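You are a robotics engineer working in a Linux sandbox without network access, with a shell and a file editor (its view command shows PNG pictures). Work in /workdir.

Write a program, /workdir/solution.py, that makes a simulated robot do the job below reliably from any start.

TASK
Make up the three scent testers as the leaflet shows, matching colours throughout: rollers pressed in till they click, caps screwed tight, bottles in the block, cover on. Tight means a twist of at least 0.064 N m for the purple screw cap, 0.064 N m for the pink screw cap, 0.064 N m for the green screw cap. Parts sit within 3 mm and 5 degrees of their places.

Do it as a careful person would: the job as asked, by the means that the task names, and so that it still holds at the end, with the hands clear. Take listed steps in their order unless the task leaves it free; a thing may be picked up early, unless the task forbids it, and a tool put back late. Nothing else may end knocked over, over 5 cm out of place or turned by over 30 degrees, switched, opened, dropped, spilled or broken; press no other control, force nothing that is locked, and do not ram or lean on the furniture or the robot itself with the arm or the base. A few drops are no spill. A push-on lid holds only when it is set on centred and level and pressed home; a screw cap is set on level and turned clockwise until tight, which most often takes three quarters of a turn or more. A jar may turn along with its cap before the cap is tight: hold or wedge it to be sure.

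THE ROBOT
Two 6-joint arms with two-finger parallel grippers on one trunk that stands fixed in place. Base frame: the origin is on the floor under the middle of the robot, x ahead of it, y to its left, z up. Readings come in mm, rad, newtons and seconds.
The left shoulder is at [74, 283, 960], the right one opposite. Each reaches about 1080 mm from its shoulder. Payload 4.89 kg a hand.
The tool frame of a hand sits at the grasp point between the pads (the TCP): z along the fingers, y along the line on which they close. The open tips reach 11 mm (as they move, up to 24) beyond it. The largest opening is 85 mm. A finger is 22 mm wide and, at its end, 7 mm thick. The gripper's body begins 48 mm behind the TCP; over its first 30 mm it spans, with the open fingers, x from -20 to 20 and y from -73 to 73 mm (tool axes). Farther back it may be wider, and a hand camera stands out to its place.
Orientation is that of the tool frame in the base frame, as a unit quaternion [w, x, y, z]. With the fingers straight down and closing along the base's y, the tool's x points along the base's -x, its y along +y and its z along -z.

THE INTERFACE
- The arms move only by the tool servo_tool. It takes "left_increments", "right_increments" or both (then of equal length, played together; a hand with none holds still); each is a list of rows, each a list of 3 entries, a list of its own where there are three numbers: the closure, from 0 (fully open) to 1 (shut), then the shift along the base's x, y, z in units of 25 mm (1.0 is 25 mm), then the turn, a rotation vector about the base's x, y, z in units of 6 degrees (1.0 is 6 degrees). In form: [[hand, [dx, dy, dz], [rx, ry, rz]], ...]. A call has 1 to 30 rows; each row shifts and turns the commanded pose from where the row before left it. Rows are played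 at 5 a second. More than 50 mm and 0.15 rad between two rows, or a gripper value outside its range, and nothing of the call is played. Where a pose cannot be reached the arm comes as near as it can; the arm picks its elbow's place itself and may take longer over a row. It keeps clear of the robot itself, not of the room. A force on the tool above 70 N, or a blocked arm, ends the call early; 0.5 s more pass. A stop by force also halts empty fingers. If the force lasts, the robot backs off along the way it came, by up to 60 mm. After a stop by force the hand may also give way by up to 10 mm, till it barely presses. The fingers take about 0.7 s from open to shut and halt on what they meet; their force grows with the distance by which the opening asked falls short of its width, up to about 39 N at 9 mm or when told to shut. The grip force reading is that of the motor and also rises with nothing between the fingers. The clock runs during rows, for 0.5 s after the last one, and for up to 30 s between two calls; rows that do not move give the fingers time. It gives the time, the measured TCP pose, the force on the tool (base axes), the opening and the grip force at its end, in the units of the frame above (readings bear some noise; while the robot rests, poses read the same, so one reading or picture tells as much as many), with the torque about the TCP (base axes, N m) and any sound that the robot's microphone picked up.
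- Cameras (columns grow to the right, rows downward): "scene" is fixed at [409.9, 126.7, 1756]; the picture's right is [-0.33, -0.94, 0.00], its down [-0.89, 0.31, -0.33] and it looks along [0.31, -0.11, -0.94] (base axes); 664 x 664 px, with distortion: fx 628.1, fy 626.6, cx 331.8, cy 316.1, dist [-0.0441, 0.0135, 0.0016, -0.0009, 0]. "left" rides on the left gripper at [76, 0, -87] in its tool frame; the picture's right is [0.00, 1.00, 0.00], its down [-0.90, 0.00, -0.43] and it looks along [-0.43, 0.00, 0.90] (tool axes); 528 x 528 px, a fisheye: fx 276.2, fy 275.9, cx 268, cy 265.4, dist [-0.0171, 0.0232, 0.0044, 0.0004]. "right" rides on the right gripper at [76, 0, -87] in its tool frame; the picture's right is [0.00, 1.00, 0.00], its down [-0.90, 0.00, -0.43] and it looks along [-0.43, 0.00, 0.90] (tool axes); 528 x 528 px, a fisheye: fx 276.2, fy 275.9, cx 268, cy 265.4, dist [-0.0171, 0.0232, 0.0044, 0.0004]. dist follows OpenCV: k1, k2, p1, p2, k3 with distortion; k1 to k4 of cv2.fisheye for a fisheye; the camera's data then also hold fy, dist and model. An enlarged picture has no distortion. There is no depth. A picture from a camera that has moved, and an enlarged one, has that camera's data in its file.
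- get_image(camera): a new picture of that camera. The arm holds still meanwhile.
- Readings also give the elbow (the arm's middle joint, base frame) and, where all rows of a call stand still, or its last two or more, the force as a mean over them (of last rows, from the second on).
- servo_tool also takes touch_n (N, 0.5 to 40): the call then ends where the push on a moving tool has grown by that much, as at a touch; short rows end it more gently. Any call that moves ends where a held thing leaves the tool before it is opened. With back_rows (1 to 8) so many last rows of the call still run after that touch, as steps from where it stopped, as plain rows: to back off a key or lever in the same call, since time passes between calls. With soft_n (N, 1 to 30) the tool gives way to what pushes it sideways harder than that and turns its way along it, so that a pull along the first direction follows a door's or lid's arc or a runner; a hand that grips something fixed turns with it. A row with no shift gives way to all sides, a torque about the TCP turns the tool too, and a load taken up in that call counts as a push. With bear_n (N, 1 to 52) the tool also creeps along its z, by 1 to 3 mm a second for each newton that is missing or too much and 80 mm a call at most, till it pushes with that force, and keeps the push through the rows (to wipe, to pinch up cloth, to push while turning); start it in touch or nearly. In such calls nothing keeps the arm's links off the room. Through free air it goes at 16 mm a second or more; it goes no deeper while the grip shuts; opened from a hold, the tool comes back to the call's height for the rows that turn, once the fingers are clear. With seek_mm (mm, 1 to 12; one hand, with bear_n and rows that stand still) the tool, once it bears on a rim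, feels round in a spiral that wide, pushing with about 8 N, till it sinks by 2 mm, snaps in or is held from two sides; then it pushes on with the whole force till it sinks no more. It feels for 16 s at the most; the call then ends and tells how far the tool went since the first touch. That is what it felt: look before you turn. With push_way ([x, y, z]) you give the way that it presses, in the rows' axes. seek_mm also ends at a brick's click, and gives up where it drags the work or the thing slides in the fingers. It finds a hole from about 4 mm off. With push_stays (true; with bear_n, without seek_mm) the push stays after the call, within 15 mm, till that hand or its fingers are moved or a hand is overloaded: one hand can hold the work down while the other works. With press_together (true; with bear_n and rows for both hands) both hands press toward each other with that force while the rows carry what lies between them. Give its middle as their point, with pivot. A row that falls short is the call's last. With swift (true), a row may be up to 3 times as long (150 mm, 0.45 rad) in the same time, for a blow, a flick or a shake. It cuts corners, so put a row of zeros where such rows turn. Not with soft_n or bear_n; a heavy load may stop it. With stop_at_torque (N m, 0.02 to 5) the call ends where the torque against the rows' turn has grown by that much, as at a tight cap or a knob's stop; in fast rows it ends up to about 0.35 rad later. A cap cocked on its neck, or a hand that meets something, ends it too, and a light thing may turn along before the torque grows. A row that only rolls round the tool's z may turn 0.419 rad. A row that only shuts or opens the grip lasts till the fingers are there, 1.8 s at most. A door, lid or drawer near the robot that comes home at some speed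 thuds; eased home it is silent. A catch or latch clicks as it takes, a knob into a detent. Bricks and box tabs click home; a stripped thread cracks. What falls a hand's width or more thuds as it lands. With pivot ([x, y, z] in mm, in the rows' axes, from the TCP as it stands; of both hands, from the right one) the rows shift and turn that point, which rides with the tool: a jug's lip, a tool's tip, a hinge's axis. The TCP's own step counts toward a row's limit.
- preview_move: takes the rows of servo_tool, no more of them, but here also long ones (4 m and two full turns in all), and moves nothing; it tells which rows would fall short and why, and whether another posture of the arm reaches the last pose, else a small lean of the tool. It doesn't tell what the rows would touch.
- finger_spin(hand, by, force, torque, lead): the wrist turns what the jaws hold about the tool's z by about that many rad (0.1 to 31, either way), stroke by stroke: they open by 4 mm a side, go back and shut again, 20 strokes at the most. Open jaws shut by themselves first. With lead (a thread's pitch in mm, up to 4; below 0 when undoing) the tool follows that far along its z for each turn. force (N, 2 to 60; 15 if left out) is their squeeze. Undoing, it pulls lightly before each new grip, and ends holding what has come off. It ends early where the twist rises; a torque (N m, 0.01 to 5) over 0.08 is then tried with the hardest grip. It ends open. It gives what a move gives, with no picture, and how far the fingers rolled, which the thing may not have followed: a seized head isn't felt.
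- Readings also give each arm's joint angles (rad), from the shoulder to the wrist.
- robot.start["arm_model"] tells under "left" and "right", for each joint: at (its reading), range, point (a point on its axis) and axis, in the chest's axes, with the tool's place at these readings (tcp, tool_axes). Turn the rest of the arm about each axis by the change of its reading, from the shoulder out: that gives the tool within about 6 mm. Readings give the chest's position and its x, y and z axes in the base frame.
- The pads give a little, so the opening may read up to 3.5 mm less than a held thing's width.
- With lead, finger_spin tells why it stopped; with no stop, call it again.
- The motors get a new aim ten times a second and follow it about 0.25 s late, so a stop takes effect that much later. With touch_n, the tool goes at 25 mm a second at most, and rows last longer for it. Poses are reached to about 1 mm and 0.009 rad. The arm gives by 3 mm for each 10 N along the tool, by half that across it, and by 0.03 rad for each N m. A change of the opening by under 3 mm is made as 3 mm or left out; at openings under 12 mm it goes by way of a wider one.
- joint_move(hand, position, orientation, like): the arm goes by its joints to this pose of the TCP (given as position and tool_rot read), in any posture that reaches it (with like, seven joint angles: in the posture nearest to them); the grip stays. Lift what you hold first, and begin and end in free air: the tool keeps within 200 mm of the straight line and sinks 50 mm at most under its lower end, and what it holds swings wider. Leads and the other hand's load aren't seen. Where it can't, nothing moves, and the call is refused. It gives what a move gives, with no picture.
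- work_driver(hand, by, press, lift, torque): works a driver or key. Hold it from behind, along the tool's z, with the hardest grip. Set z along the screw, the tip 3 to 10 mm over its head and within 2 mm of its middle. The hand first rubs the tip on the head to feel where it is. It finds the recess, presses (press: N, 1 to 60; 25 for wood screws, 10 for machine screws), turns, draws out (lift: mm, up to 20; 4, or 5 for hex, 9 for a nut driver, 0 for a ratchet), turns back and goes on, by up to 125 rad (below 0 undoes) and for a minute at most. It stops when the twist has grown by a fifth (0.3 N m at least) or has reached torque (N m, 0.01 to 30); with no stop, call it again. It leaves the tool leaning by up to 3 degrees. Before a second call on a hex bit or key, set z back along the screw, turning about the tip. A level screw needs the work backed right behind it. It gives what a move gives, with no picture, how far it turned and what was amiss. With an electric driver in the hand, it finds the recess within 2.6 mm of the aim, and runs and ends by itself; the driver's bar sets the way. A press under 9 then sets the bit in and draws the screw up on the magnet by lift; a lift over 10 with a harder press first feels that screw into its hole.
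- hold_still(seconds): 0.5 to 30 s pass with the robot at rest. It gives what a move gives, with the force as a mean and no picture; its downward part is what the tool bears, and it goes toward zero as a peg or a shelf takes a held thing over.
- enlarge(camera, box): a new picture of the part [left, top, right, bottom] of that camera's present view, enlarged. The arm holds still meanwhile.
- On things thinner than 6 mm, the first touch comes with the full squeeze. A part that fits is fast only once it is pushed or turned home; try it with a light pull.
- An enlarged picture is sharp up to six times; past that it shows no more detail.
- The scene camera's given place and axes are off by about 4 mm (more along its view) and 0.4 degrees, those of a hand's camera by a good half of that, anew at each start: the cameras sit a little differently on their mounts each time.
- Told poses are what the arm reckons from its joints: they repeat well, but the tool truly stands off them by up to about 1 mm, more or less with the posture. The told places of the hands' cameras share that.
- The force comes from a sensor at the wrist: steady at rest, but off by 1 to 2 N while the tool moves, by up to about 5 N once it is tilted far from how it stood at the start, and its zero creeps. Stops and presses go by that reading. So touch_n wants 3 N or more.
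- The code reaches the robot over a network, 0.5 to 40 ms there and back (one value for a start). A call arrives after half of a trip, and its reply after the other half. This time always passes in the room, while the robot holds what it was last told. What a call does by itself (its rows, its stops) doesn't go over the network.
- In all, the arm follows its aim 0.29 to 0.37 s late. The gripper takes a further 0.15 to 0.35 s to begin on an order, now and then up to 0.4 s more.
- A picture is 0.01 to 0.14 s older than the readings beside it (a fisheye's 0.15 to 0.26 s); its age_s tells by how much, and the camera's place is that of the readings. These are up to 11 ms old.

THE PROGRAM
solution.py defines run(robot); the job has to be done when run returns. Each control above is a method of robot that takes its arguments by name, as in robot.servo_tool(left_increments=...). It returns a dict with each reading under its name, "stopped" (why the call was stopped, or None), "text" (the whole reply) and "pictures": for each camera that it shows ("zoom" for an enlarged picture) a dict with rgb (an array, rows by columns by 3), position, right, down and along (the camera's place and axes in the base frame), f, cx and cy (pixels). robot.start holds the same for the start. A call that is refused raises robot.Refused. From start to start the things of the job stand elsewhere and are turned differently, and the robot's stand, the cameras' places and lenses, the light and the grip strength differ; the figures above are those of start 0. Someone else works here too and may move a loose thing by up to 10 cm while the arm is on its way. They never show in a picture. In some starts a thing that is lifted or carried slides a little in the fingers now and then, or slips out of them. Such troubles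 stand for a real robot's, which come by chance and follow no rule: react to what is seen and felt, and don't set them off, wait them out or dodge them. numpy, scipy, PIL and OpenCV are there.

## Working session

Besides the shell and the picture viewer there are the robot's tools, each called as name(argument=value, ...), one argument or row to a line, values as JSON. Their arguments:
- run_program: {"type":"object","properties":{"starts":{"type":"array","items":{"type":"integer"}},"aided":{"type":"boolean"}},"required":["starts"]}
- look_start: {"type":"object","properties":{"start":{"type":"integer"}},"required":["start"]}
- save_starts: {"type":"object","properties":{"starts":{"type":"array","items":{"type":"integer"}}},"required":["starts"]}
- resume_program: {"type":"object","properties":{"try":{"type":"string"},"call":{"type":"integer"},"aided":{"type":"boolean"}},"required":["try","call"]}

Start 0 reads:
clock: 0.0
left_position: [617.3, 341.9, 1013.5]
left_tool_rot: [0.0, 0.0, 1.0, 0.0]
left_force: [0.0, 0.0, 0.0]
left_ft_torque: [0.0, 0.0, 0.0]
left_grip_width: 85.3
left_finger_force: 0.1
left_joint angles: [-0.101, 0.176, 0.0, 1.714, 1.89, 1.571, -0.101]
left_elbow: [134.8, 421.1, 1378.1]
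right_position: [543.7, -136.9, 1049.7]
right_tool_rot: [0.001, 0.001, 1.0, 0.0]
right_force: [0.0, 0.0, 0.0]
right_ft_torque: [0.0, 0.0, 0.0]
right_grip_width: 85.3
right_finger_force: 0.0
right_joint angles: [0.288, 0.147, 0.0, 1.653, 1.799, 1.571, 0.29]
right_elbow: [118.0, -395.9, 1380.2]
chest position: [-0.1, 0.0, 960.0]
chest axes: [[1.0, -0.0002, 0.0], [0.0002, 1.0, 0.0], [0.0, 0.0, 1.0]]
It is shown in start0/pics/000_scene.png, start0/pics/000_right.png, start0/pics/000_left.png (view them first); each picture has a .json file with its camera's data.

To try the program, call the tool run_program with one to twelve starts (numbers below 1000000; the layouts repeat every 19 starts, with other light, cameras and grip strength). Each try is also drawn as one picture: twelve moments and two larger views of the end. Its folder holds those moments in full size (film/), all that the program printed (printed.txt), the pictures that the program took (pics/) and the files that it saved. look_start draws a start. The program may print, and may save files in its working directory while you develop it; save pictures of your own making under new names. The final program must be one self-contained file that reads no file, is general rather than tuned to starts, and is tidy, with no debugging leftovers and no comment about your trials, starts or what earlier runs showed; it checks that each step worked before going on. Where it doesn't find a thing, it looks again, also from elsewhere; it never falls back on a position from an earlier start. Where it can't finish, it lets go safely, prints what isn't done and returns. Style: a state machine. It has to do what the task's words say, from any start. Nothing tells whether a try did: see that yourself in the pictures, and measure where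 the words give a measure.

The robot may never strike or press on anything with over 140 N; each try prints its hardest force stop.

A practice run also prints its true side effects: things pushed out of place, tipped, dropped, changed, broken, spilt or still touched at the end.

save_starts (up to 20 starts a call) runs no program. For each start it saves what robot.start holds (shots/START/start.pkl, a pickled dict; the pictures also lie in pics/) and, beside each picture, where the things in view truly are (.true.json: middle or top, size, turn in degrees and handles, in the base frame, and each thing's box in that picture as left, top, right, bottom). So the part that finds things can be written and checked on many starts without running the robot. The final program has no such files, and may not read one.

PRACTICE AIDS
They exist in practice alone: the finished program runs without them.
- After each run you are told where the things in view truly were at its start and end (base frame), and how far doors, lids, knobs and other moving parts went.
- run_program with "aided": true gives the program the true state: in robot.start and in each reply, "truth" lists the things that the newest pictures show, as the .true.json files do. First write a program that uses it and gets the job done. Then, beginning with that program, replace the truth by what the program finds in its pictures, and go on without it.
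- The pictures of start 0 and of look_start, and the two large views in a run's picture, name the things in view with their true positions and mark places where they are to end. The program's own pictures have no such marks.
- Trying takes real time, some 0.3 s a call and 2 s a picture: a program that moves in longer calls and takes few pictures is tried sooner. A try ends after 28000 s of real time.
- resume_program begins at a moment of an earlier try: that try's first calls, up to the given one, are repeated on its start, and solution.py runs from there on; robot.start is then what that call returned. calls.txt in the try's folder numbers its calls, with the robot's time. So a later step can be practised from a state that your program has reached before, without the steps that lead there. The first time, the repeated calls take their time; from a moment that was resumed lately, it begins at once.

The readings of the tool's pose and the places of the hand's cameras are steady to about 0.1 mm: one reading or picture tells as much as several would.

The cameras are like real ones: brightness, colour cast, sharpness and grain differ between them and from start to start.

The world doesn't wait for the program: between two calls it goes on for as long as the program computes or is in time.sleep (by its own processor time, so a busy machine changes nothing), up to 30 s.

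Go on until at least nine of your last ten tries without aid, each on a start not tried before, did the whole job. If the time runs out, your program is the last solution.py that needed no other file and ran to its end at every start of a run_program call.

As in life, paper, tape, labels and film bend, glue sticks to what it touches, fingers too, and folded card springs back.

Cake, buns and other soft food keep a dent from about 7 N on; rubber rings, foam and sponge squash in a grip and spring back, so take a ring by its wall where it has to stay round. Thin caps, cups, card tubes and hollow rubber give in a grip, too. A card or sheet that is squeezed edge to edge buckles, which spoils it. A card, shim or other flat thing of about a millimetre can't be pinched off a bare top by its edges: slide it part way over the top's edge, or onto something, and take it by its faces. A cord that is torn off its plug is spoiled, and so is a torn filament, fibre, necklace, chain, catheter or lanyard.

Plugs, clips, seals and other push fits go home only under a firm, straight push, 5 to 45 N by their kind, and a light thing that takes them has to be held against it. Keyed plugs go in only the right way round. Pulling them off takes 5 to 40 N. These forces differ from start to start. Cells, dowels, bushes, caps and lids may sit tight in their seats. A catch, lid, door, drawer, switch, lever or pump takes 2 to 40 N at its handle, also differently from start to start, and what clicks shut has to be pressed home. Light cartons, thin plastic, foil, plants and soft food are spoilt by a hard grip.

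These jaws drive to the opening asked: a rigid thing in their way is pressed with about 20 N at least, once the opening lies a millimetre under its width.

```bash
cd /workdir; ls -laR . | head -50; cat start0/pics/*.json; nproc; python3 -V; python3 -c "import cv2, scipy, numpy; print(cv2.__version__, scipy.__version__, numpy.__version__)"
```

```text
.:
total 16
drwxr-xr-x  4 agent agent 4096 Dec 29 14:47 .
drwxr-xr-x 22 root  root  4096 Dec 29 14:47 ..
drwxr-xr-x  2 agent agent 4096 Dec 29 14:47 pics
drwxr-xr-x  3 agent agent 4096 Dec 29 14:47 start0

./pics:
total 8
drwxr-xr-x 2 agent agent 4096 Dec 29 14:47 .
drwxr-xr-x 4 agent agent 4096 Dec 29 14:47 ..

./start0:
total 12
drwxr-xr-x 3 agent agent 4096 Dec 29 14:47 .
drwxr-xr-x 4 agent agent 4096 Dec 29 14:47 ..
drwxr-xr-x 2 agent agent 4096 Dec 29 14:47 pics

./start0/pics:
total 1308
drwxr-xr-x 2 agent agent   4096 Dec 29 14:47 .
drwxr-xr-x 3 agent agent   4096 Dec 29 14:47 ..
-rw-r--r-- 1 agent agent    269 Jan  1  1970 000_left.json
-rw-r--r-- 1 agent agent 359403 Jan  1  1970 000_left.png
-rw-r--r-- 1 agent agent    270 Jan  1  1970 000_right.json
-rw-r--r-- 1 agent agent 337443 Jan  1  1970 000_right.png
-rw-r--r-- 1 agent agent    276 Jan  1  1970 000_scene.json
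-rw-r--r-- 1 agent agent 614850 Jan  1  1970 000_scene.png
{"position": [541.0, 341.2, 1101.0], "right": [0.001, 1.0, 0.0004], "down": [0.9031, -0.0011, 0.4295], "along": [0.4295, -0.0001, -0.9031], "f": 276.2, "cx": 268.0, "cy": 265.4, "fy": 275.9, "dist": [-0.0171, 0.0232, 0.0044, 0.0004], "model": "fisheye", "age_s": 0.216}{"position": [468.5, -137.4, 1137.2], "right": [0.002, 1.0, 0.0006], "down": [0.9028, -0.0021, 0.4302], "along": [0.4302, -0.0002, -0.9028], "f": 276.2, "cx": 268.0, "cy": 265.4, "fy": 275.9, "dist": [-0.0171, 0.0232, 0.0044, 0.0004], "model": "fisheye", "age_s": 0.202}{"position": [409.9, 126.7, 1756.0], "right": [-0.3293, -0.9442, 0.0], "down": [-0.8916, 0.3109, -0.3293], "along": [0.3109, -0.1084, -0.9442], "f": 628.1, "cx": 331.8, "cy": 316.1, "fy": 626.6, "dist": [-0.0441, 0.0135, 0.0016, -0.0009, 0], "model": "radial", "age_s": 0.041}2
Python 3.13.15
4.12.0 1.16.1 2.3.5
```

View /workdir/start0/pics/000_scene.png

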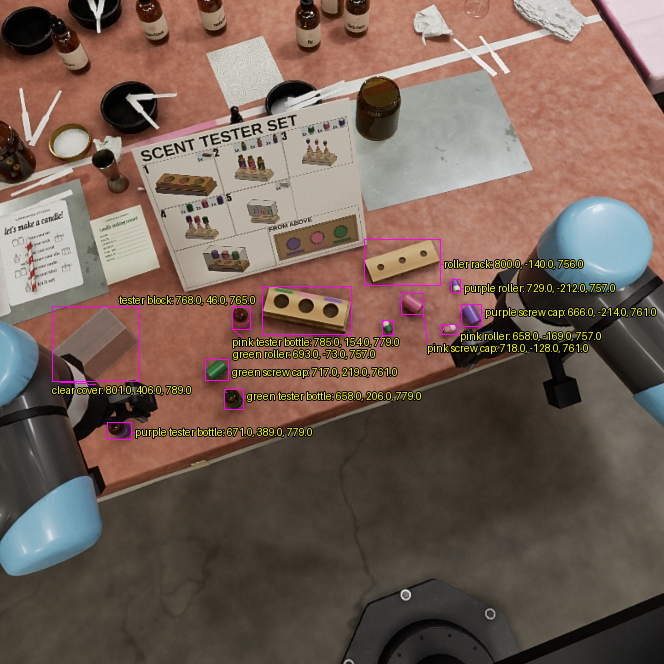

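View /workdir/start0/pics/000_right.png

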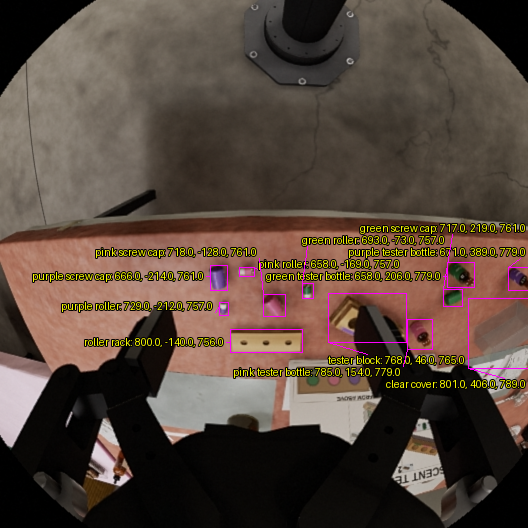

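View /workdir/start0/pics/000_left.png

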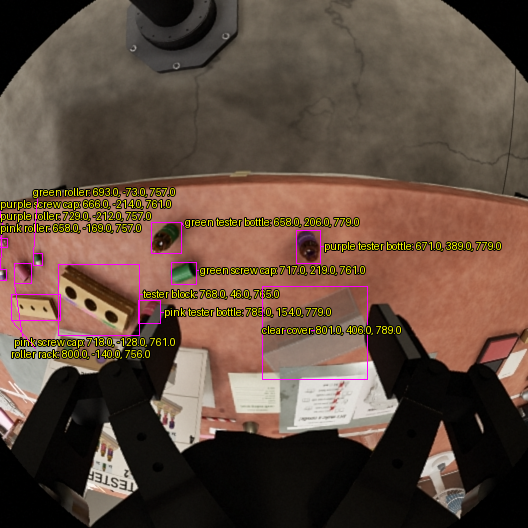

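save_starts(
  starts=[0,1,2,3,4,5,6,7,8,9,10,11,12,13,14,15,16,17,18],
)

```text
shots/0: start.pkl, pics/000_scene.true.json, pics/000_right.true.json, pics/000_left.true.json
shots/1: start.pkl, pics/000_scene.true.json, pics/000_right.true.json, pics/000_left.true.json
shots/2: start.pkl, pics/000_scene.true.json, pics/000_right.true.json, pics/000_left.true.json
shots/3: start.pkl, pics/000_scene.true.json, pics/000_right.true.json, pics/000_left.true.json
shots/4: start.pkl, pics/000_scene.true.json, pics/000_right.true.json, pics/000_left.true.json
shots/5: start.pkl, pics/000_scene.true.json, pics/000_right.true.json, pics/000_left.true.json
shots/6: start.pkl, pics/000_scene.true.json, pics/000_right.true.json, pics/000_left.true.json
shots/7: start.pkl, pics/000_scene.true.json, pics/000_right.true.json, pics/000_left.true.json
shots/8: start.pkl, pics/000_scene.true.json, pics/000_right.true.json, pics/000_left.true.json
shots/9: start.pkl, pics/000_scene.true.json, pics/000_right.true.json, pics/000_left.true.json
shots/10: start.pkl, pics/000_scene.true.json, pics/000_right.true.json, pics/000_left.true.json
shots/11: start.pkl, pics/000_scene.true.json, pics/000_right.true.json, pics/000_left.true.json
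shots/12: start.pkl, pics/000_scene.true.json, pics/000_right.true.json, pics/000_left.true.json
shots/13: start.pkl, pics/000_scene.true.json, pics/000_right.true.json, pics/000_left.true.json
shots/14: start.pkl, pics/000_scene.true.json, pics/000_right.true.json, pics/000_left.true.json
shots/15: start.pkl, pics/000_scene.true.json, pics/000_right.true.json, pics/000_left.true.json
shots/16: start.pkl, pics/000_scene.true.json, pics/000_right.true.json, pics/000_left.true.json
shots/17: start.pkl, pics/000_scene.true.json, pics/000_right.true.json, pics/000_left.true.json
shots/18: start.pkl, pics/000_scene.true.json, pics/000_right.true.json, pics/000_left.true.json
```

```bash
cd /workdir; ls shots/0 shots/0/pics; cat shots/0/pics/000_scene.true.json; python3 -c "
import pickle
d=pickle.load(open('shots/0/start.pkl','rb'))
for k,v in d.items():
    if k=='pictures':
        for c,p in v.items(): print(c,{a:(b if a!='rgb' else b.shape) for a,b in p.items()})
    else: print(k,repr(v))
"
```

```text
shots/0:
pics
start.pkl

shots/0/pics:
000_left.json
000_left.png
000_left.true.json
000_right.json
000_right.png
000_right.true.json
000_scene.json
000_scene.png
000_scene.true.json
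{"time_s": 0.0, "things": [{"name": "tester block", "centre": [768.0, 46.0, 765.0], "size": [144.0, 54.0, 30.0], "yaw": 59.0, "tilt": 0, "foot_top_z": [750.0, 780.0], "box": [262, 286, 351, 334]}, {"name": "purple tester bottle", "centre": [671.0, 389.0, 779.0], "size": [25.0, 25.0, 58.0], "yaw": -87.0, "tilt": 0, "foot_top_z": [750.0, 808.0], "box": [107, 422, 131, 439]}, {"name": "pink tester bottle", "centre": [785.0, 154.0, 779.0], "size": [25.0, 25.0, 58.0], "yaw": -106.0, "tilt": 0, "foot_top_z": [750.0, 808.0], "box": [232, 307, 250, 329]}, {"name": "green tester bottle", "centre": [658.0, 206.0, 779.0], "size": [25.0, 25.0, 58.0], "yaw": -92.0, "tilt": 0, "foot_top_z": [750.0, 808.0], "box": [224, 389, 243, 409]}, {"name": "clear cover", "centre": [801.0, 406.0, 789.0], "size": [144.0, 54.0, 78.0], "yaw": 117.0, "tilt": 0, "foot_top_z": [750.0, 828.0], "box": [52, 306, 139, 381]}, {"name": "purple roller", "centre": [729.0, -212.0, 757.0], "size": [15.0, 15.0, 23.0], "yaw": -8.0, "tilt": 94, "foot_top_z": [749.0, 766.0], "box": [451, 279, 460, 292]}, {"name": "purple screw cap", "centre": [666.0, -214.0, 761.0], "size": [23.0, 23.0, 31.0], "yaw": 5.0, "tilt": 90, "foot_top_z": [750.0, 773.0], "box": [461, 304, 481, 326]}, {"name": "pink roller", "centre": [658.0, -169.0, 757.0], "size": [15.0, 15.0, 23.0], "yaw": 93.0, "tilt": 94, "foot_top_z": [749.0, 766.0], "box": [441, 324, 456, 334]}, {"name": "pink screw cap", "centre": [718.0, -128.0, 761.0], "size": [23.0, 23.0, 31.0], "yaw": 33.0, "tilt": 90, "foot_top_z": [750.0, 773.0], "box": [401, 293, 423, 314]}, {"name": "green roller", "centre": [693.0, -73.0, 757.0], "size": [15.0, 15.0, 23.0], "yaw": -172.0, "tilt": 94, "foot_top_z": [749.0, 766.0], "box": [382, 320, 393, 335]}, {"name": "green screw cap", "centre":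 [717.0, 219.0, 761.0], "size": [23.0, 23.0, 31.0], "yaw": 112.0, "tilt": 90, "foot_top_z": [750.0, 773.0], "box": [205, 359, 228, 380]}, {"name": "roller rack", "centre": [800.0, -140.0, 756.0], "size": [125.0, 44.0, 13.0], "yaw": -90.0, "tilt": 0, "foot_top_z": [750.0, 763.0], "box": [364, 239, 440, 285]}]}stopped None
text 'clock: 0.0\nleft_position: [617.3, 341.9, 1013.5]\nleft_tool_rot: [0.0, 0.0, 1.0, 0.0]\nleft_force: [0.0, 0.0, 0.0]\nleft_ft_torque: [0.0, 0.0, 0.0]\nleft_grip_width: 85.3\nleft_finger_force: 0.1\nleft_joint angles: [-0.101, 0.176, 0.0, 1.714, 1.89, 1.571, -0.101]\nleft_elbow: [134.8, 421.1, 1378.1]\nright_position: [543.7, -136.9, 1049.7]\nright_tool_rot: [0.001, 0.001, 1.0, 0.0]\nright_force: [0.0, 0.0, 0.0]\nright_ft_torque: [0.0, 0.0, 0.0]\nright_grip_width: 85.3\nright_finger_force: 0.0\nright_joint angles: [0.288, 0.147, 0.0, 1.653, 1.799, 1.571, 0.29]\nright_elbow: [118.0, -395.9, 1380.2]\nchest position: [-0.1, 0.0, 960.0]\nchest axes: [[1.0, -0.0002, 0.0], [0.0002, 1.0, 0.0], [0.0, 0.0, 1.0]]'
clock 0.0
left_position [617.3, 341.9, 1013.5]
left_tool_rot [0.0, 0.0, 1.0, 0.0]
left_force [0.0, 0.0, 0.0]
left_ft_torque [0.0, 0.0, 0.0]
left_grip_width 85.3
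left_finger_force 0.1
left_joint angles [-0.101, 0.176, 0.0, 1.714, 1.89, 1.571, -0.101]
left_elbow [134.8, 421.1, 1378.1]
right_position [543.7, -136.9, 1049.7]
right_tool_rot [0.001, 0.001, 1.0, 0.0]
right_force [0.0, 0.0, 0.0]
right_ft_torque [0.0, 0.0, 0.0]
right_grip_width 85.3
right_finger_force 0.0
right_joint angles [0.288, 0.147, 0.0, 1.653, 1.799, 1.571, 0.29]
right_elbow [118.0, -395.9, 1380.2]
chest position [-0.1, 0.0, 960.0]
chest axes [[1.0, -0.0002, 0.0], [0.0002, 1.0, 0.0], [0.0, 0.0, 1.0]]
scene {'position': array([ 409.9,  126.7, 1756. ]), 'right': array([-0.3293, -0.9442,  0.    ]), 'down': array([-0.8916,  0.3109, -0.3293]), 'along': array([ 0.3109, -0.1084, -0.9442]), 'f': 628.1, 'cx': 331.8, 'cy': 316.1, 'fy': 626.6, 'dist': array([-0.0441,  0.0135,  0.0016, -0.0009,  0.    ]), 'model': 'radial', 'age_s': 0.041, 'rgb': (664, 664, 3)}
right {'position': array([ 468.5, -137.4, 1137.2]), 'right': array([2.e-03, 1.e+00, 6.e-04]), 'down': array([ 0.9028, -0.0021,  0.4302]), 'along': array([ 4.302e-01, -2.000e-04, -9.028e-01]), 'f': 276.2, 'cx': 268.0, 'cy': 265.4, 'fy': 275.9, 'dist': array([-0.0171,  0.0232,  0.0044,  0.0004]), 'model': 'fisheye', 'age_s': 0.202, 'rgb': (528, 528, 3)}
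left {'position': array([ 541. ,  341.2, 1101. ]), 'right': array([1.e-03, 1.e+00, 4.e-04]), 'down': array([ 0.9031, -0.0011,  0.4295]), 'along': array([ 4.295e-01, -1.000e-04, -9.031e-01]), 'f': 276.2, 'cx': 268.0, 'cy': 265.4, 'fy': 275.9, 'dist': array([-0.0171,  0.0232,  0.0044,  0.0004]), 'model': 'fisheye', 'age_s': 0.216, 'rgb': (528, 528, 3)}
arm_model {'left': {'at': [-0.10123, 0.17558, 0.0, 1.71391, 1.88949, 1.57097, -0.10123], 'range': [[-2.96706, 2.96706], [-1.65806, 1.95477], [0.0, 0.0], [0.03491, 2.86234], [-1.15192, 4.76475], [-2.96706, 2.96706], [-3.05433, 3.05433]], 'point': [[60.0, 420.0, 0.0], [73.9, 282.7, 0.0], [73.9, 282.7, 0.0], [134.6, 420.5, 418.5], [504.9, 458.2, 295.6], [517.8, 331.8, 295.6], [617.3, 341.9, 195.6]], 'axis': [[0.0, 0.0, -1.0], [-0.101, 0.9949, 0.0], [0.0, 0.0, 0.0], [-0.101, 0.9949, 0.0], [0.101, -0.9949, 0.0], [0.9949, 0.101, 0.0], [0.0, -0.0001, 1.0]], 'slides': [False, False, False, False, False, False, False], 'tcp': [617.3, 341.9, 53.6], 'tool_axes': [[-1.0, 0.0001, 0.0], [0.0001, 1.0, 0.0001], [0.0, 0.0001, -1.0]]}, 'right': {'at': [0.28798, 0.14696, 0.0, 1.65213, 1.80031, 1.5708, 0.28955], 'range': [[-2.96706, 2.96706], [-1.65806, 1.95477], [0.0, 0.0], [0.03491, 2.86234], [-1.15192, 4.76475], [-2.96706, 2.96706], [-3.05433, 3.05433]], 'point': [[60.0, -420.0, 0.0], [20.8, -287.7, 0.0], [20.8, -287.7, 0.0], [117.7, -395.6, 420.4], [483.8, -287.1, 331.7], [447.7, -165.4, 331.7], [543.7, -136.9, 231.8]], 'axis': [[0.0, 0.0, 1.0], [-0.2841, 0.9588, 0.0], [0.0, 0.0, 0.0], [-0.2841, 0.9588, 0.0], [0.2841, -0.9588, 0.0], [-0.9588, -0.2841, -0.0013], [0.0012, 0.0004, -1.0]], 'slides': [False, False, False, False, False, False, False], 'tcp': [543.9, -136.9, 89.8], 'tool_axes': [[-1.0, 0.0015, -0.0012], [0.0015, 1.0, 0.0004], [0.0012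, 0.0004, -1.0]]}}
```

```bash
cd /workdir; python3 -c "
from PIL import Image, ImageDraw
for g in range(0,19,4):
    M=Image.new('RGB',(1328,1328))
    for i,s in enumerate(range(g,min(g+4,19))):
        im=Image.open(f'shots/{s}/pics/000_scene.png').convert('RGB')
        ImageDraw.Draw(im).text((5,5),str(s),fill='yellow')
        M.paste(im.resize((664,664)),((i%2)*664,(i//2)*664))
    M.save(f'/tmp/m{g}.png')
"
```

```text
(no output)
```

View /tmp/m0.png

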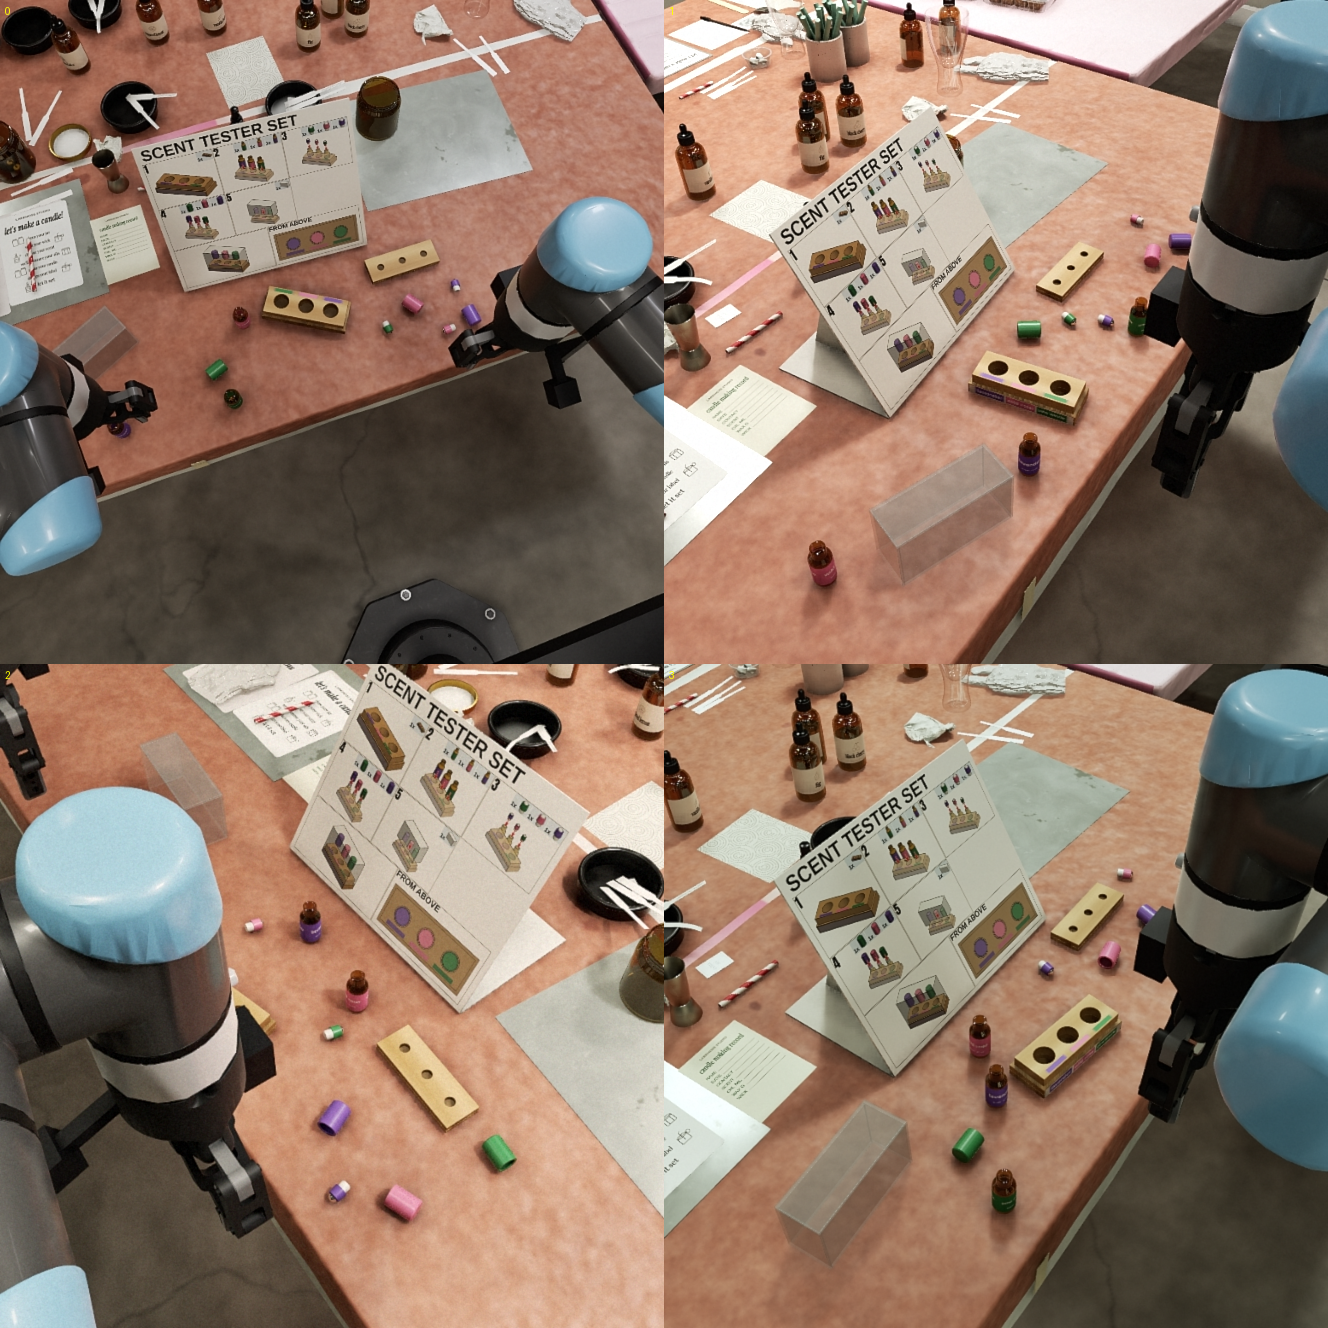

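View /tmp/m4.png

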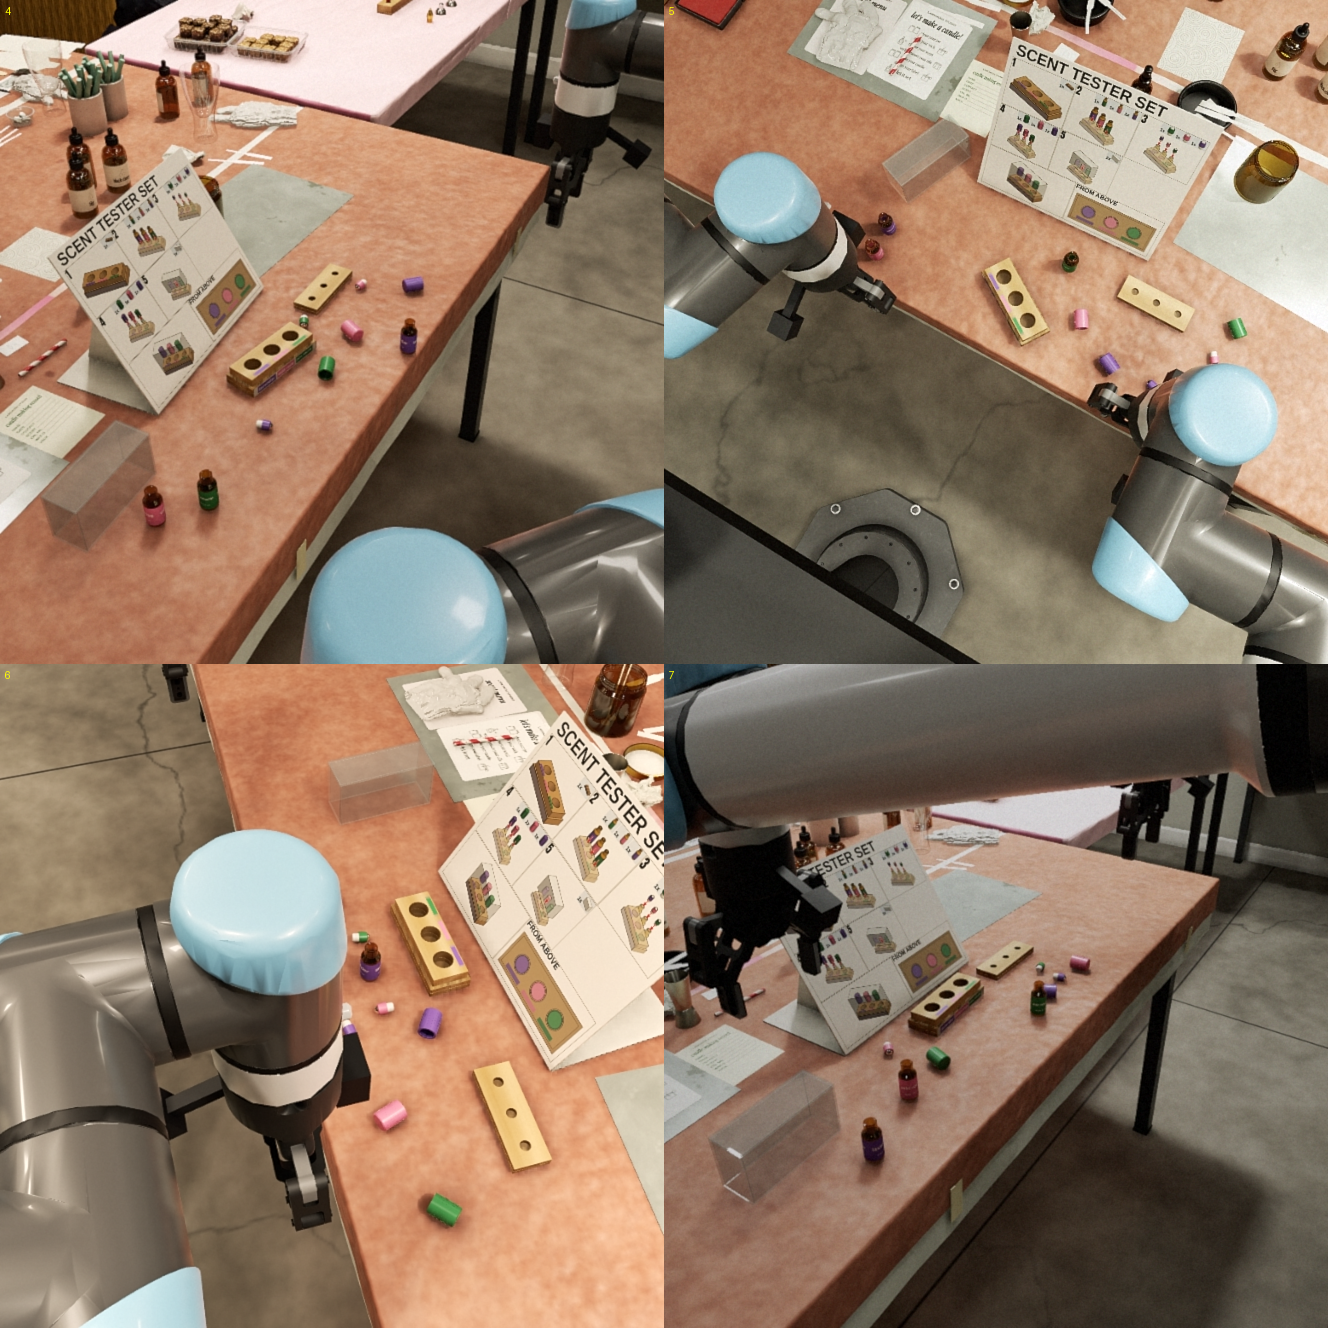

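```bash
cd /workdir; python3 -c "
import json,pickle
for s in range(19):
    d=pickle.load(open(f'shots/{s}/start.pkl','rb'))
    T={}
    for c in ['scene','left','right']:
        for t in json.load(open(f'shots/{s}/pics/000_{c}.true.json'))['things']: T[t['name']]=t
    print('==',s,'L',d['left_position'],'R',d['right_position'],'cam',d['pictures']['scene']['position'],d['chest position'])
    print('  '+' | '.join(f\"{''.join(w[:2] for w in n.split())} {t['centre'][0]:.0f},{t['centre'][1]:.0f},{t['centre'][2]:.0f} y{t['yaw']:.0f} t{t['tilt']}\" for n,t in sorted(T.items())))
    print('  ',[ (T[n]['size'] if n in T else None) for n in ['tester block','clear cover','roller rack','pink roller','pink screw cap','pink tester bottle']], [n for n in T if 'pink' not in n and 'green' not in n and 'purple' not in n])
" | cut -c1-520
```

```text
== 0 L [617.3, 341.9, 1013.5] R [543.7, -136.9, 1049.7] cam [ 409.9  126.7 1756. ] [-0.1, 0.0, 960.0]
  clco 801,406,789 y117 t0 | grro 693,-73,757 y-172 t94 | grscca 717,219,761 y112 t90 | grtebo 658,206,779 y-92 t0 | piro 658,-169,757 y93 t94 | piscca 718,-128,761 y33 t90 | pitebo 785,154,779 y-106 t0 | puro 729,-212,757 y-8 t94 | puscca 666,-214,761 y5 t90 | putebo 671,389,779 y-87 t0 | rora 800,-140,756 y-90 t0 | tebl 768,46,765 y59 t0
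   [[144.0, 54.0, 30.0], [144.0, 54.0, 78.0], [125.0, 44.0, 13.0], [15.0, 15.0, 23.0], [23.0, 23.0, 31.0], [25.0, 25.0, 58.0]] ['tester block', 'clear cover', 'roller rack']
== 1 L [551.6, 257.8, 1078.7] R [655.7, -302.9, 1074.8] cam [ 479.8  631.3 1517.4] [-0.0, -0.1, 960.1]
  clco 789,268,789 y-109 t0 | grro 848,-98,757 y167 t94 | grscca 881,-45,761 y37 t90 | grtebo 762,-135,779 y-83 t0 | piro 878,-362,757 y-9 t94 | piscca 813,-287,761 y-70 t90 | pitebo 862,382,779 y124 t0 | puro 803,-124,757 y-172 t94 | puscca 794,-344,761 y-146 t90 | putebo 760,145,779 y-144 t0 | rora 900,-190,756 y-90 t0 | tebl 824,46,765 y-169 t0
   [[144.0, 54.0, 30.0], [144.0, 54.0, 78.0], [125.0, 44.0, 13.0], [15.0, 15.0, 23.0], [23.0, 23.0, 31.0], [25.0, 25.0, 58.0]] ['tester block', 'clear cover', 'roller rack']
== 2 L [616.8, 85.1, 1044.8] R [567.1, -369.6, 1049.6] cam [ 493.5 -619.  1588.6] [-0.1, -0.1, 960.0]
  clco 835,223,789 y-94 t0 | grro 799,-187,757 y-9 t94 | grscca 855,-404,761 y-95 t90 | grtebo 767,156,779 y41 t0 | piro 805,-5,757 y-6 t94 | piscca 743,-392,761 y111 t90 | pitebo 844,-167,779 y92 t0 | puro 697,-345,757 y-171 t94 | puscca 738,-277,761 y-156 t90 | putebo 855,-53,779 y41 t0 | rora 850,-290,756 y-90 t0 | tebl 705,-81,765 y-74 t0
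   [[144.0, 54.0, 30.0], [144.0, 54.0, 78.0], [125.0, 44.0, 13.0], [15.0, 15.0, 23.0], [23.0, 23.0, 31.0], [25.0, 25.0, 58.0]] ['tester block', 'clear cover', 'roller rack']
== 3 L [556.8, 250.0, 1058.5] R [641.4, -161.2, 1045.0] cam [ 456.5  650.5 1567.3] [-0.0, 0.1, 959.9]
  clco 831,373,789 y94 t0 | grro 703,-183,757 y16 t94 | grscca 768,255,761 y-87 t90 | grtebo 699,286,779 y94 t0 | piro 851,-249,757 y-153 t94 | piscca 786,-86,761 y102 t90 | pitebo 837,134,779 y-169 t0 | puro 842,-22,757 y169 t94 | puscca 777,-182,761 y161 t90 | putebo 781,182,779 y-116 t0 | rora 850,-140,756 y-90 t0 | tebl 753,74,765 y-99 t0
   [[144.0, 54.0, 30.0], [144.0, 54.0, 78.0], [125.0, 44.0, 13.0], [15.0, 15.0, 23.0], [23.0, 23.0, 31.0], [25.0, 25.0, 58.0]] ['tester block', 'clear cover', 'roller rack']
== 4 L [392.9, 612.2, 1060.2] R [542.6, -291.9, 1000.4] cam [ 329.6  786.7 1637.4] [0.1, 0.2, 959.9]
  clco 926,290,789 y-89 t0 | grro 884,-146,757 y119 t94 | grscca 797,-63,761 y111 t90 | grtebo 809,226,779 y177 t0 | piro 850,-278,757 y79 t94 | piscca 804,-159,761 y-28 t90 | pitebo 854,280,779 y-35 t0 | puro 818,78,757 y-160 t94 | puscca 771,-316,761 y-135 t90 | putebo 713,-170,779 y-52 t0 | rora 900,-240,756 y-90 t0 | tebl 879,-42,765 y-101 t0
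   [[144.0, 54.0, 30.0], [144.0, 54.0, 78.0], [125.0, 44.0, 13.0], [15.0, 15.0, 23.0], [23.0, 23.0, 31.0], [25.0, 25.0, 58.0]] ['tester block', 'clear cover', 'roller rack']
== 5 L [543.4, 138.0, 1021.9] R [564.9, -262.4, 1027.9] cam [ 456.1 -128.8 1777.3] [-0.0, -0.0, 960.0]
  clco 830,219,789 y-21 t0 | grro 638,-388,757 y-41 t94 | grscca 826,-379,761 y47 t90 | grtebo 789,-81,779 y39 t0 | piro 763,-367,757 y-145 t94 | piscca 713,-143,761 y-150 t90 | pitebo 647,220,779 y48 t0 | puro 673,-297,757 y73 t94 | puscca 670,-217,761 y-117 t90 | putebo 697,225,779 y-170 t0 | rora 800,-240,756 y-90 t0 | tebl 688,-32,765 y-123 t0
   [[144.0, 54.0, 30.0], [144.0, 54.0, 78.0], [125.0, 44.0, 13.0], [15.0, 15.0, 23.0], [23.0, 23.0, 31.0], [25.0, 25.0, 58.0]] ['tester block', 'clear cover', 'roller rack']
== 6 L [640.8, 331.5, 1029.4] R [640.4, -266.3, 1015.1] cam [ 616.7 -481.5 1560.7] [-0.0, -0.1, 960.0]
  clco 906,339,789 y-176 t0 | grro 807,95,757 y-8 t94 | grscca 791,-274,761 y133 t90 | grtebo 748,38,779 y90 t0 | piro 803,-18,757 y176 t94 | piscca 768,-157,761 y19 t90 | pitebo 780,154,779 y-8 t0 | puro 754,-36,757 y-82 t94 | puscca 850,-55,761 y-124 t90 | putebo 803,40,779 y84 t0 | rora 900,-190,756 y-90 t0 | tebl 889,61,765 y93 t0
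   [[144.0, 54.0, 30.0], [144.0, 54.0, 78.0], [125.0, 44.0, 13.0], [15.0, 15.0, 23.0], [23.0, 23.0, 31.0], [25.0, 25.0, 58.0]] ['tester block', 'clear cover', 'roller rack']
== 7 L [705.4, 367.9, 1025.3] R [589.0, -247.9, 1002.8] cam [ 228.6  705.7 1362. ] [-0.1, 0.2, 960.0]
  clco 768,360,789 y91 t0 | grro 733,-201,757 y-77 t94 | grscca 720,112,761 y-17 t90 | grtebo 667,-80,779 y56 t0 | inca 1034,413,752 y-90 t0 | past 1010,428,756 y176 t0 | piro 799,131,757 y141 t94 | piscca 677,-246,761 y6 t90 | pitebo 712,189,779 y-120 t0 | puro 687,-189,757 y-160 t94 | puscca 680,-132,761 y29 t90 | putebo 676,299,779 y-71 t0 | reca 998,264,751 y-88 t1 | rora 800,-190,756 y-90 t0 | scme 1040,420,751 y-91 t0 | tebl 795,-8,765 y-86 t0
   [[144.0, 54.0, 30.0], [144.0, 54.0, 78.0], [125.0, 44.0, 13.0], [15.0, 15.0, 23.0], [23.0, 23.0, 31.0], [25.0, 25.0, 58.0]] ['tester block', 'clear cover', 'roller rack', 'paper straw', 'record card', 'instruction card', 'scent menu']
== 8 L [603.2, 390.1, 1046.7] R [556.9, -59.8, 1093.8] cam [ 341.  -696.  1658.2] [0.0, -0.0, 960.1]
  clco 832,469,789 y13 t0 | grro 821,-74,757 y103 t94 | grscca 789,231,761 y72 t90 | grtebo 719,175,779 y69 t0 | piro 851,301,757 y-150 t94 | piscca 831,-129,761 y35 t90 | pitebo 784,283,779 y134 t0 | puro 740,-165,757 y38 t94 | puscca 733,43,761 y66 t90 | putebo 832,-12,779 y-161 t0 | tebl 842,140,765 y20 t0
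   [[144.0, 54.0, 30.0], [144.0, 54.0, 78.0], None, [15.0, 15.0, 23.0], [23.0, 23.0, 31.0], [25.0, 25.0, 58.0]] ['tester block', 'clear cover']
== 9 L [541.4, 260.3, 1015.7] R [520.4, -207.7, 1057.7] cam [ 486.9 -674.1 1482.1] [-0.1, -0.0, 960.0]
  clco 771,272,789 y20 t0 | grro 679,-231,757 y-95 t94 | grscca 712,51,761 y47 t90 | grtebo 858,-51,779 y-45 t0 | piro 705,-404,757 y-47 t94 | piscca 799,-68,761 y27 t90 | pitebo 794,-2,779 y65 t0 | puro 747,-89,757 y-44 t94 | puscca 727,-299,761 y-111 t90 | putebo 748,-22,779 y-177 t0 | rora 850,-240,756 y-90 t0 | tebl 825,130,765 y99 t0
   [[144.0, 54.0, 30.0], [144.0, 54.0, 78.0], [125.0, 44.0, 13.0], [15.0, 15.0, 23.0], [23.0, 23.0, 31.0], [25.0, 25.0, 58.0]] ['tester block', 'clear cover', 'roller rack']
== 10 L [667.0, 281.3, 1007.3] R [392.4, -608.3, 1024.4] cam [ 130.2 -737.4 2033.1] [-0.2, 0.0, 960.0]
  clco 896,309,789 y26 t0 | grro 896,-255,757 y173 t94 | grscca 956,14,761 y-36 t90 | grtebo 876,158,779 y-62 t0 | piro 820,-131,757 y-174 t94 | piscca 804,-193,761 y141 t90 | pitebo 807,197,779 y10 t0 | puro 947,-87,757 y156 t94 | puscca 960,-289,761 y-72 t90 | putebo 809,101,779 y-2 t0 | tebl 883,47,765 y80 t0
   [[144.0, 54.0, 30.0], [144.0, 54.0, 78.0], None, [15.0, 15.0, 23.0], [23.0, 23.0, 31.0], [25.0, 25.0, 58.0]] ['tester block', 'clear cover']
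== 11 L [647.8, 416.3, 1029.7] R [659.3, -168.1, 1016.5] cam [ 386.3   76.5 1747.5] [-0.1, 0.1, 960.1]
  clco 824,307,789 y-89 t0 | grro 797,-15,757 y-150 t94 | grscca 714,28,761 y118 t90 | grtebo 871,520,779 y-45 t0 | piro 749,-226,757 y178 t94 | piscca 756,-143,761 y-18 t90 | pitebo 734,322,779 y-141 t0 | puro 877,14,757 y71 t94 | puscca 836,-105,761 y-27 t90 | putebo 748,209,779 y-175 t0 | rora 900,-90,756 y-90 t0 | tebl 841,126,765 y-65 t0
   [[144.0, 54.0, 30.0], [144.0, 54.0, 78.0], [125.0, 44.0, 13.0], [15.0, 15.0, 23.0], [23.0, 23.0, 31.0], [25.0, 25.0, 58.0]] ['tester block', 'clear cover', 'roller rack']
== 12 L [522.3, 202.3, 1032.3] R [675.2, -279.6, 1009.6] cam [ 256.9  938.6 1570.1] [0.0, -0.0, 959.8]
  clco 726,258,789 y-22 t0 | grro 647,-12,757 y-118 t94 | grscca 740,67,761 y-91 t90 | grtebo 683,173,779 y-164 t0 | le 956,26,870 y-89 t0 | mesh 1029,-338,751 y-93 t0 | piro 835,-226,757 y-122 t94 | piscca 649,-128,761 y-104 t90 | pitebo 794,127,779 y-86 t0 | puro 794,-314,757 y-10 t94 | puscca 669,-237,761 y-177 t90 | putebo 671,51,779 y15 t0 | rora 800,-190,756 y-90 t0 | tebl 753,-33,765 y176 t0
   [[144.0, 54.0, 30.0], [144.0, 54.0, 78.0], [125.0, 44.0, 13.0], [15.0, 15.0, 23.0], [23.0, 23.0, 31.0], [25.0, 25.0, 58.0]] ['tester block', 'clear cover', 'roller rack', 'metal sheet', 'leaflet']
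== 13 L [551.7, 307.6, 1038.8] R [532.2, -176.0, 1084.7] cam [ 484.9  600.6 1574.8] [-0.1, -0.0, 960.4]
  clco 801,363,789 y-51 t0 | grro 780,-164,757 y5 t94 | grscca 746,-269,761 y-67 t90 | grtebo 670,260,779 y5 t0 | piro 738,113,757 y-100 t94 | piscca 873,-205,761 y121 t90 | pitebo 737,248,779 y55 t0 | puro 723,62,757 y-174 t94 | puscca 736,13,761 y-6 t90 | putebo 696,129,779 y-33 t0 | tebl 805,137,765 y-80 t0
   [[144.0, 54.0, 30.0], [144.0, 54.0, 78.0], None, [15.0, 15.0, 23.0], [23.0, 23.0, 31.0], [25.0, 25.0, 58.0]] ['tester block', 'clear cover']
== 14 L [542.9, 140.1, 1094.7] R [661.9, -342.4, 1097.9] cam [ -59.9  846.7 1145.9] [-0.2, -0.1, 960.1]
  clco 825,120,789 y-123 t0 | grro 680,-303,757 y87 t94 | grscca 731,-359,761 y-57 t90 | grtebo 740,260,779 y143 t0 | piro 702,-108,757 y14 t94 | piscca 734,-439,761 y179 t90 | pitebo 842,261,779 y64 t0 | puro 691,-176,757 y95 t94 | puscca 770,-275,761 y47 t90 | putebo 733,116,779 y173 t0 | rora 850,-290,756 y-90 t0 | tebl 824,-66,765 y108 t0
   [[144.0, 54.0, 30.0], [144.0, 54.0, 78.0], [125.0, 44.0, 13.0], [15.0, 15.0, 23.0], [23.0, 23.0, 31.0], [25.0, 25.0, 58.0]] ['tester block', 'clear cover', 'roller rack']
== 15 L [587.0, 226.2, 1053.9] R [535.8, -165.7, 997.5] cam [ 544.1 -598.5 1332.5] [-0.0, -0.1, 960.2]
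  clco 872,302,789 y117 t0 | grro 845,-137,757 y130 t94 | grscca 836,-65,761 y89 t90 | grtebo 744,-57,779 y-133 t0 | piro 785,225,757 y14 t94 | piscca 899,-39,761 y-1 t90 | pitebo 771,291,779 y-152 t0 | puro 763,-162,757 y-109 t94 | puscca 811,-205,761 y55 t90 | putebo 829,117,779 y21 t0 | rora 900,-140,756 y-90 t0 | tebl 795,24,765 y172 t0
   [[144.0, 54.0, 30.0], [144.0, 54.0, 78.0], [125.0, 44.0, 13.0], [15.0, 15.0, 23.0], [23.0, 23.0, 31.0], [25.0, 25.0, 58.0]] ['tester block', 'clear cover', 'roller rack']
== 16 L [623.8, 387.7, 1050.5] R [621.2, -157.1, 1026.1] cam [ 324.5  289.5 1715.3] [-0.0, -0.1, 959.9]
  clco 697,365,789 y-98 t0 | grro 589,-165,757 y-137 t94 | grscca 700,-244,761 y82 t90 | grtebo 587,-13,779 y172 t0 | le 884,60,870 y-90 t0 | piro 801,-185,757 y21 t94 | piscca 640,-135,761 y-32 t90 | pitebo 668,255,779 y80 t0 | puro 599,-67,757 y143 t94 | puscca 736,173,761 y-126 t90 | putebo 630,136,779 y150 t0 | reca 948,314,751 y-88 t1 | rora 750,-140,756 y-90 t0 | tebl 695,33,765 y39 t0
   [[144.0, 54.0, 30.0], [144.0, 54.0, 78.0], [125.0, 44.0, 13.0], [15.0, 15.0, 23.0], [23.0, 23.0, 31.0], [25.0, 25.0, 58.0]] ['tester block', 'clear cover', 'roller rack', 'leaflet', 'record card']
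== 17 L [590.0, 225.5, 1083.2] R [518.6, -212.1, 1043.3] cam [ 426.7   55.4 1784.9] [0.0, -0.1, 960.0]
  clco 801,259,789 y-121 t0 | grro 752,-395,757 y-30 t94 | grscca 738,-183,761 y5 t90 | grtebo 744,-232,779 y-5 t0 | piro 718,13,757 y-89 t94 | piscca 658,-150,761 y141 t90 | pitebo 647,292,779 y155 t0 | puro 712,-103,757 y-25 t94 | puscca 701,-388,761 y52 t90 | putebo 660,1,779 y-19 t0 | rora 800,-240,756 y-90 t0 | tebl 800,-72,765 y-94 t0
   [[144.0, 54.0, 30.0], [144.0, 54.0, 78.0], [125.0, 44.0, 13.0], [15.0, 15.0, 23.0], [23.0, 23.0, 31.0], [25.0, 25.0, 58.0]] ['tester block', 'clear cover', 'roller rack']
== 18 L [621.8, 300.9, 1024.5] R [530.4, -274.7, 1058.8] cam [ 531.4 -106.5 1724.8] [-0.0, -0.0, 960.0]
  clco 845,217,789 y-91 t0 | grro 833,-240,757 y41 t94 | grscca 789,-293,761 y149 t90 | grtebo 835,95,779 y100 t0 | piro 696,-74,757 y97 t94 | piscca 740,-68,761 y-57 t90 | pitebo 776,268,779 y69 t0 | puro 832,-1,757 y74 t94 | puscca 724,-208,761 y132 t90 | putebo 743,198,779 y34 t0 | tebl 728,83,765 y-56 t0
   [[144.0, 54.0, 30.0], [144.0, 54.0, 78.0], None, [15.0, 15.0, 23.0], [23.0, 23.0, 31.0], [25.0, 25.0, 58.0]] ['tester block', 'clear cover']
```

```bash
cd /workdir; cat > solution.py <<'EOF'
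import numpy as np
def run(robot):
    r=robot.enlarge(camera="scene", box=[120,70,380,330])
    print(r['text']); print({k:v for k,v in r['pictures']['zoom'].items() if k!='rgb'}, r['pictures']['zoom']['rgb'].shape)
    r=robot.enlarge(camera="scene", box=[140,140,260,260])
    r=robot.enlarge(camera="scene", box=[240,110,360,230])
    r=robot.enlarge(camera="scene", box=[190,180,310,300])
    r=robot.enlarge(camera="scene", box=[260,180,380,300])
    r=robot.enlarge(camera="scene", box=[370,230,490,350])
    r=robot.enlarge(camera="scene", box=[240,250,360,370])
    r=robot.enlarge(camera="right", box=[200,240,330,370])
    print(r['text']); print({k:v for k,v in r['pictures']['zoom'].items() if k!='rgb'}, r['pictures']['zoom']['rgb'].shape)
    print(r.keys())
    print(r.get('truth'))
EOF
```

```text
(no output)
```

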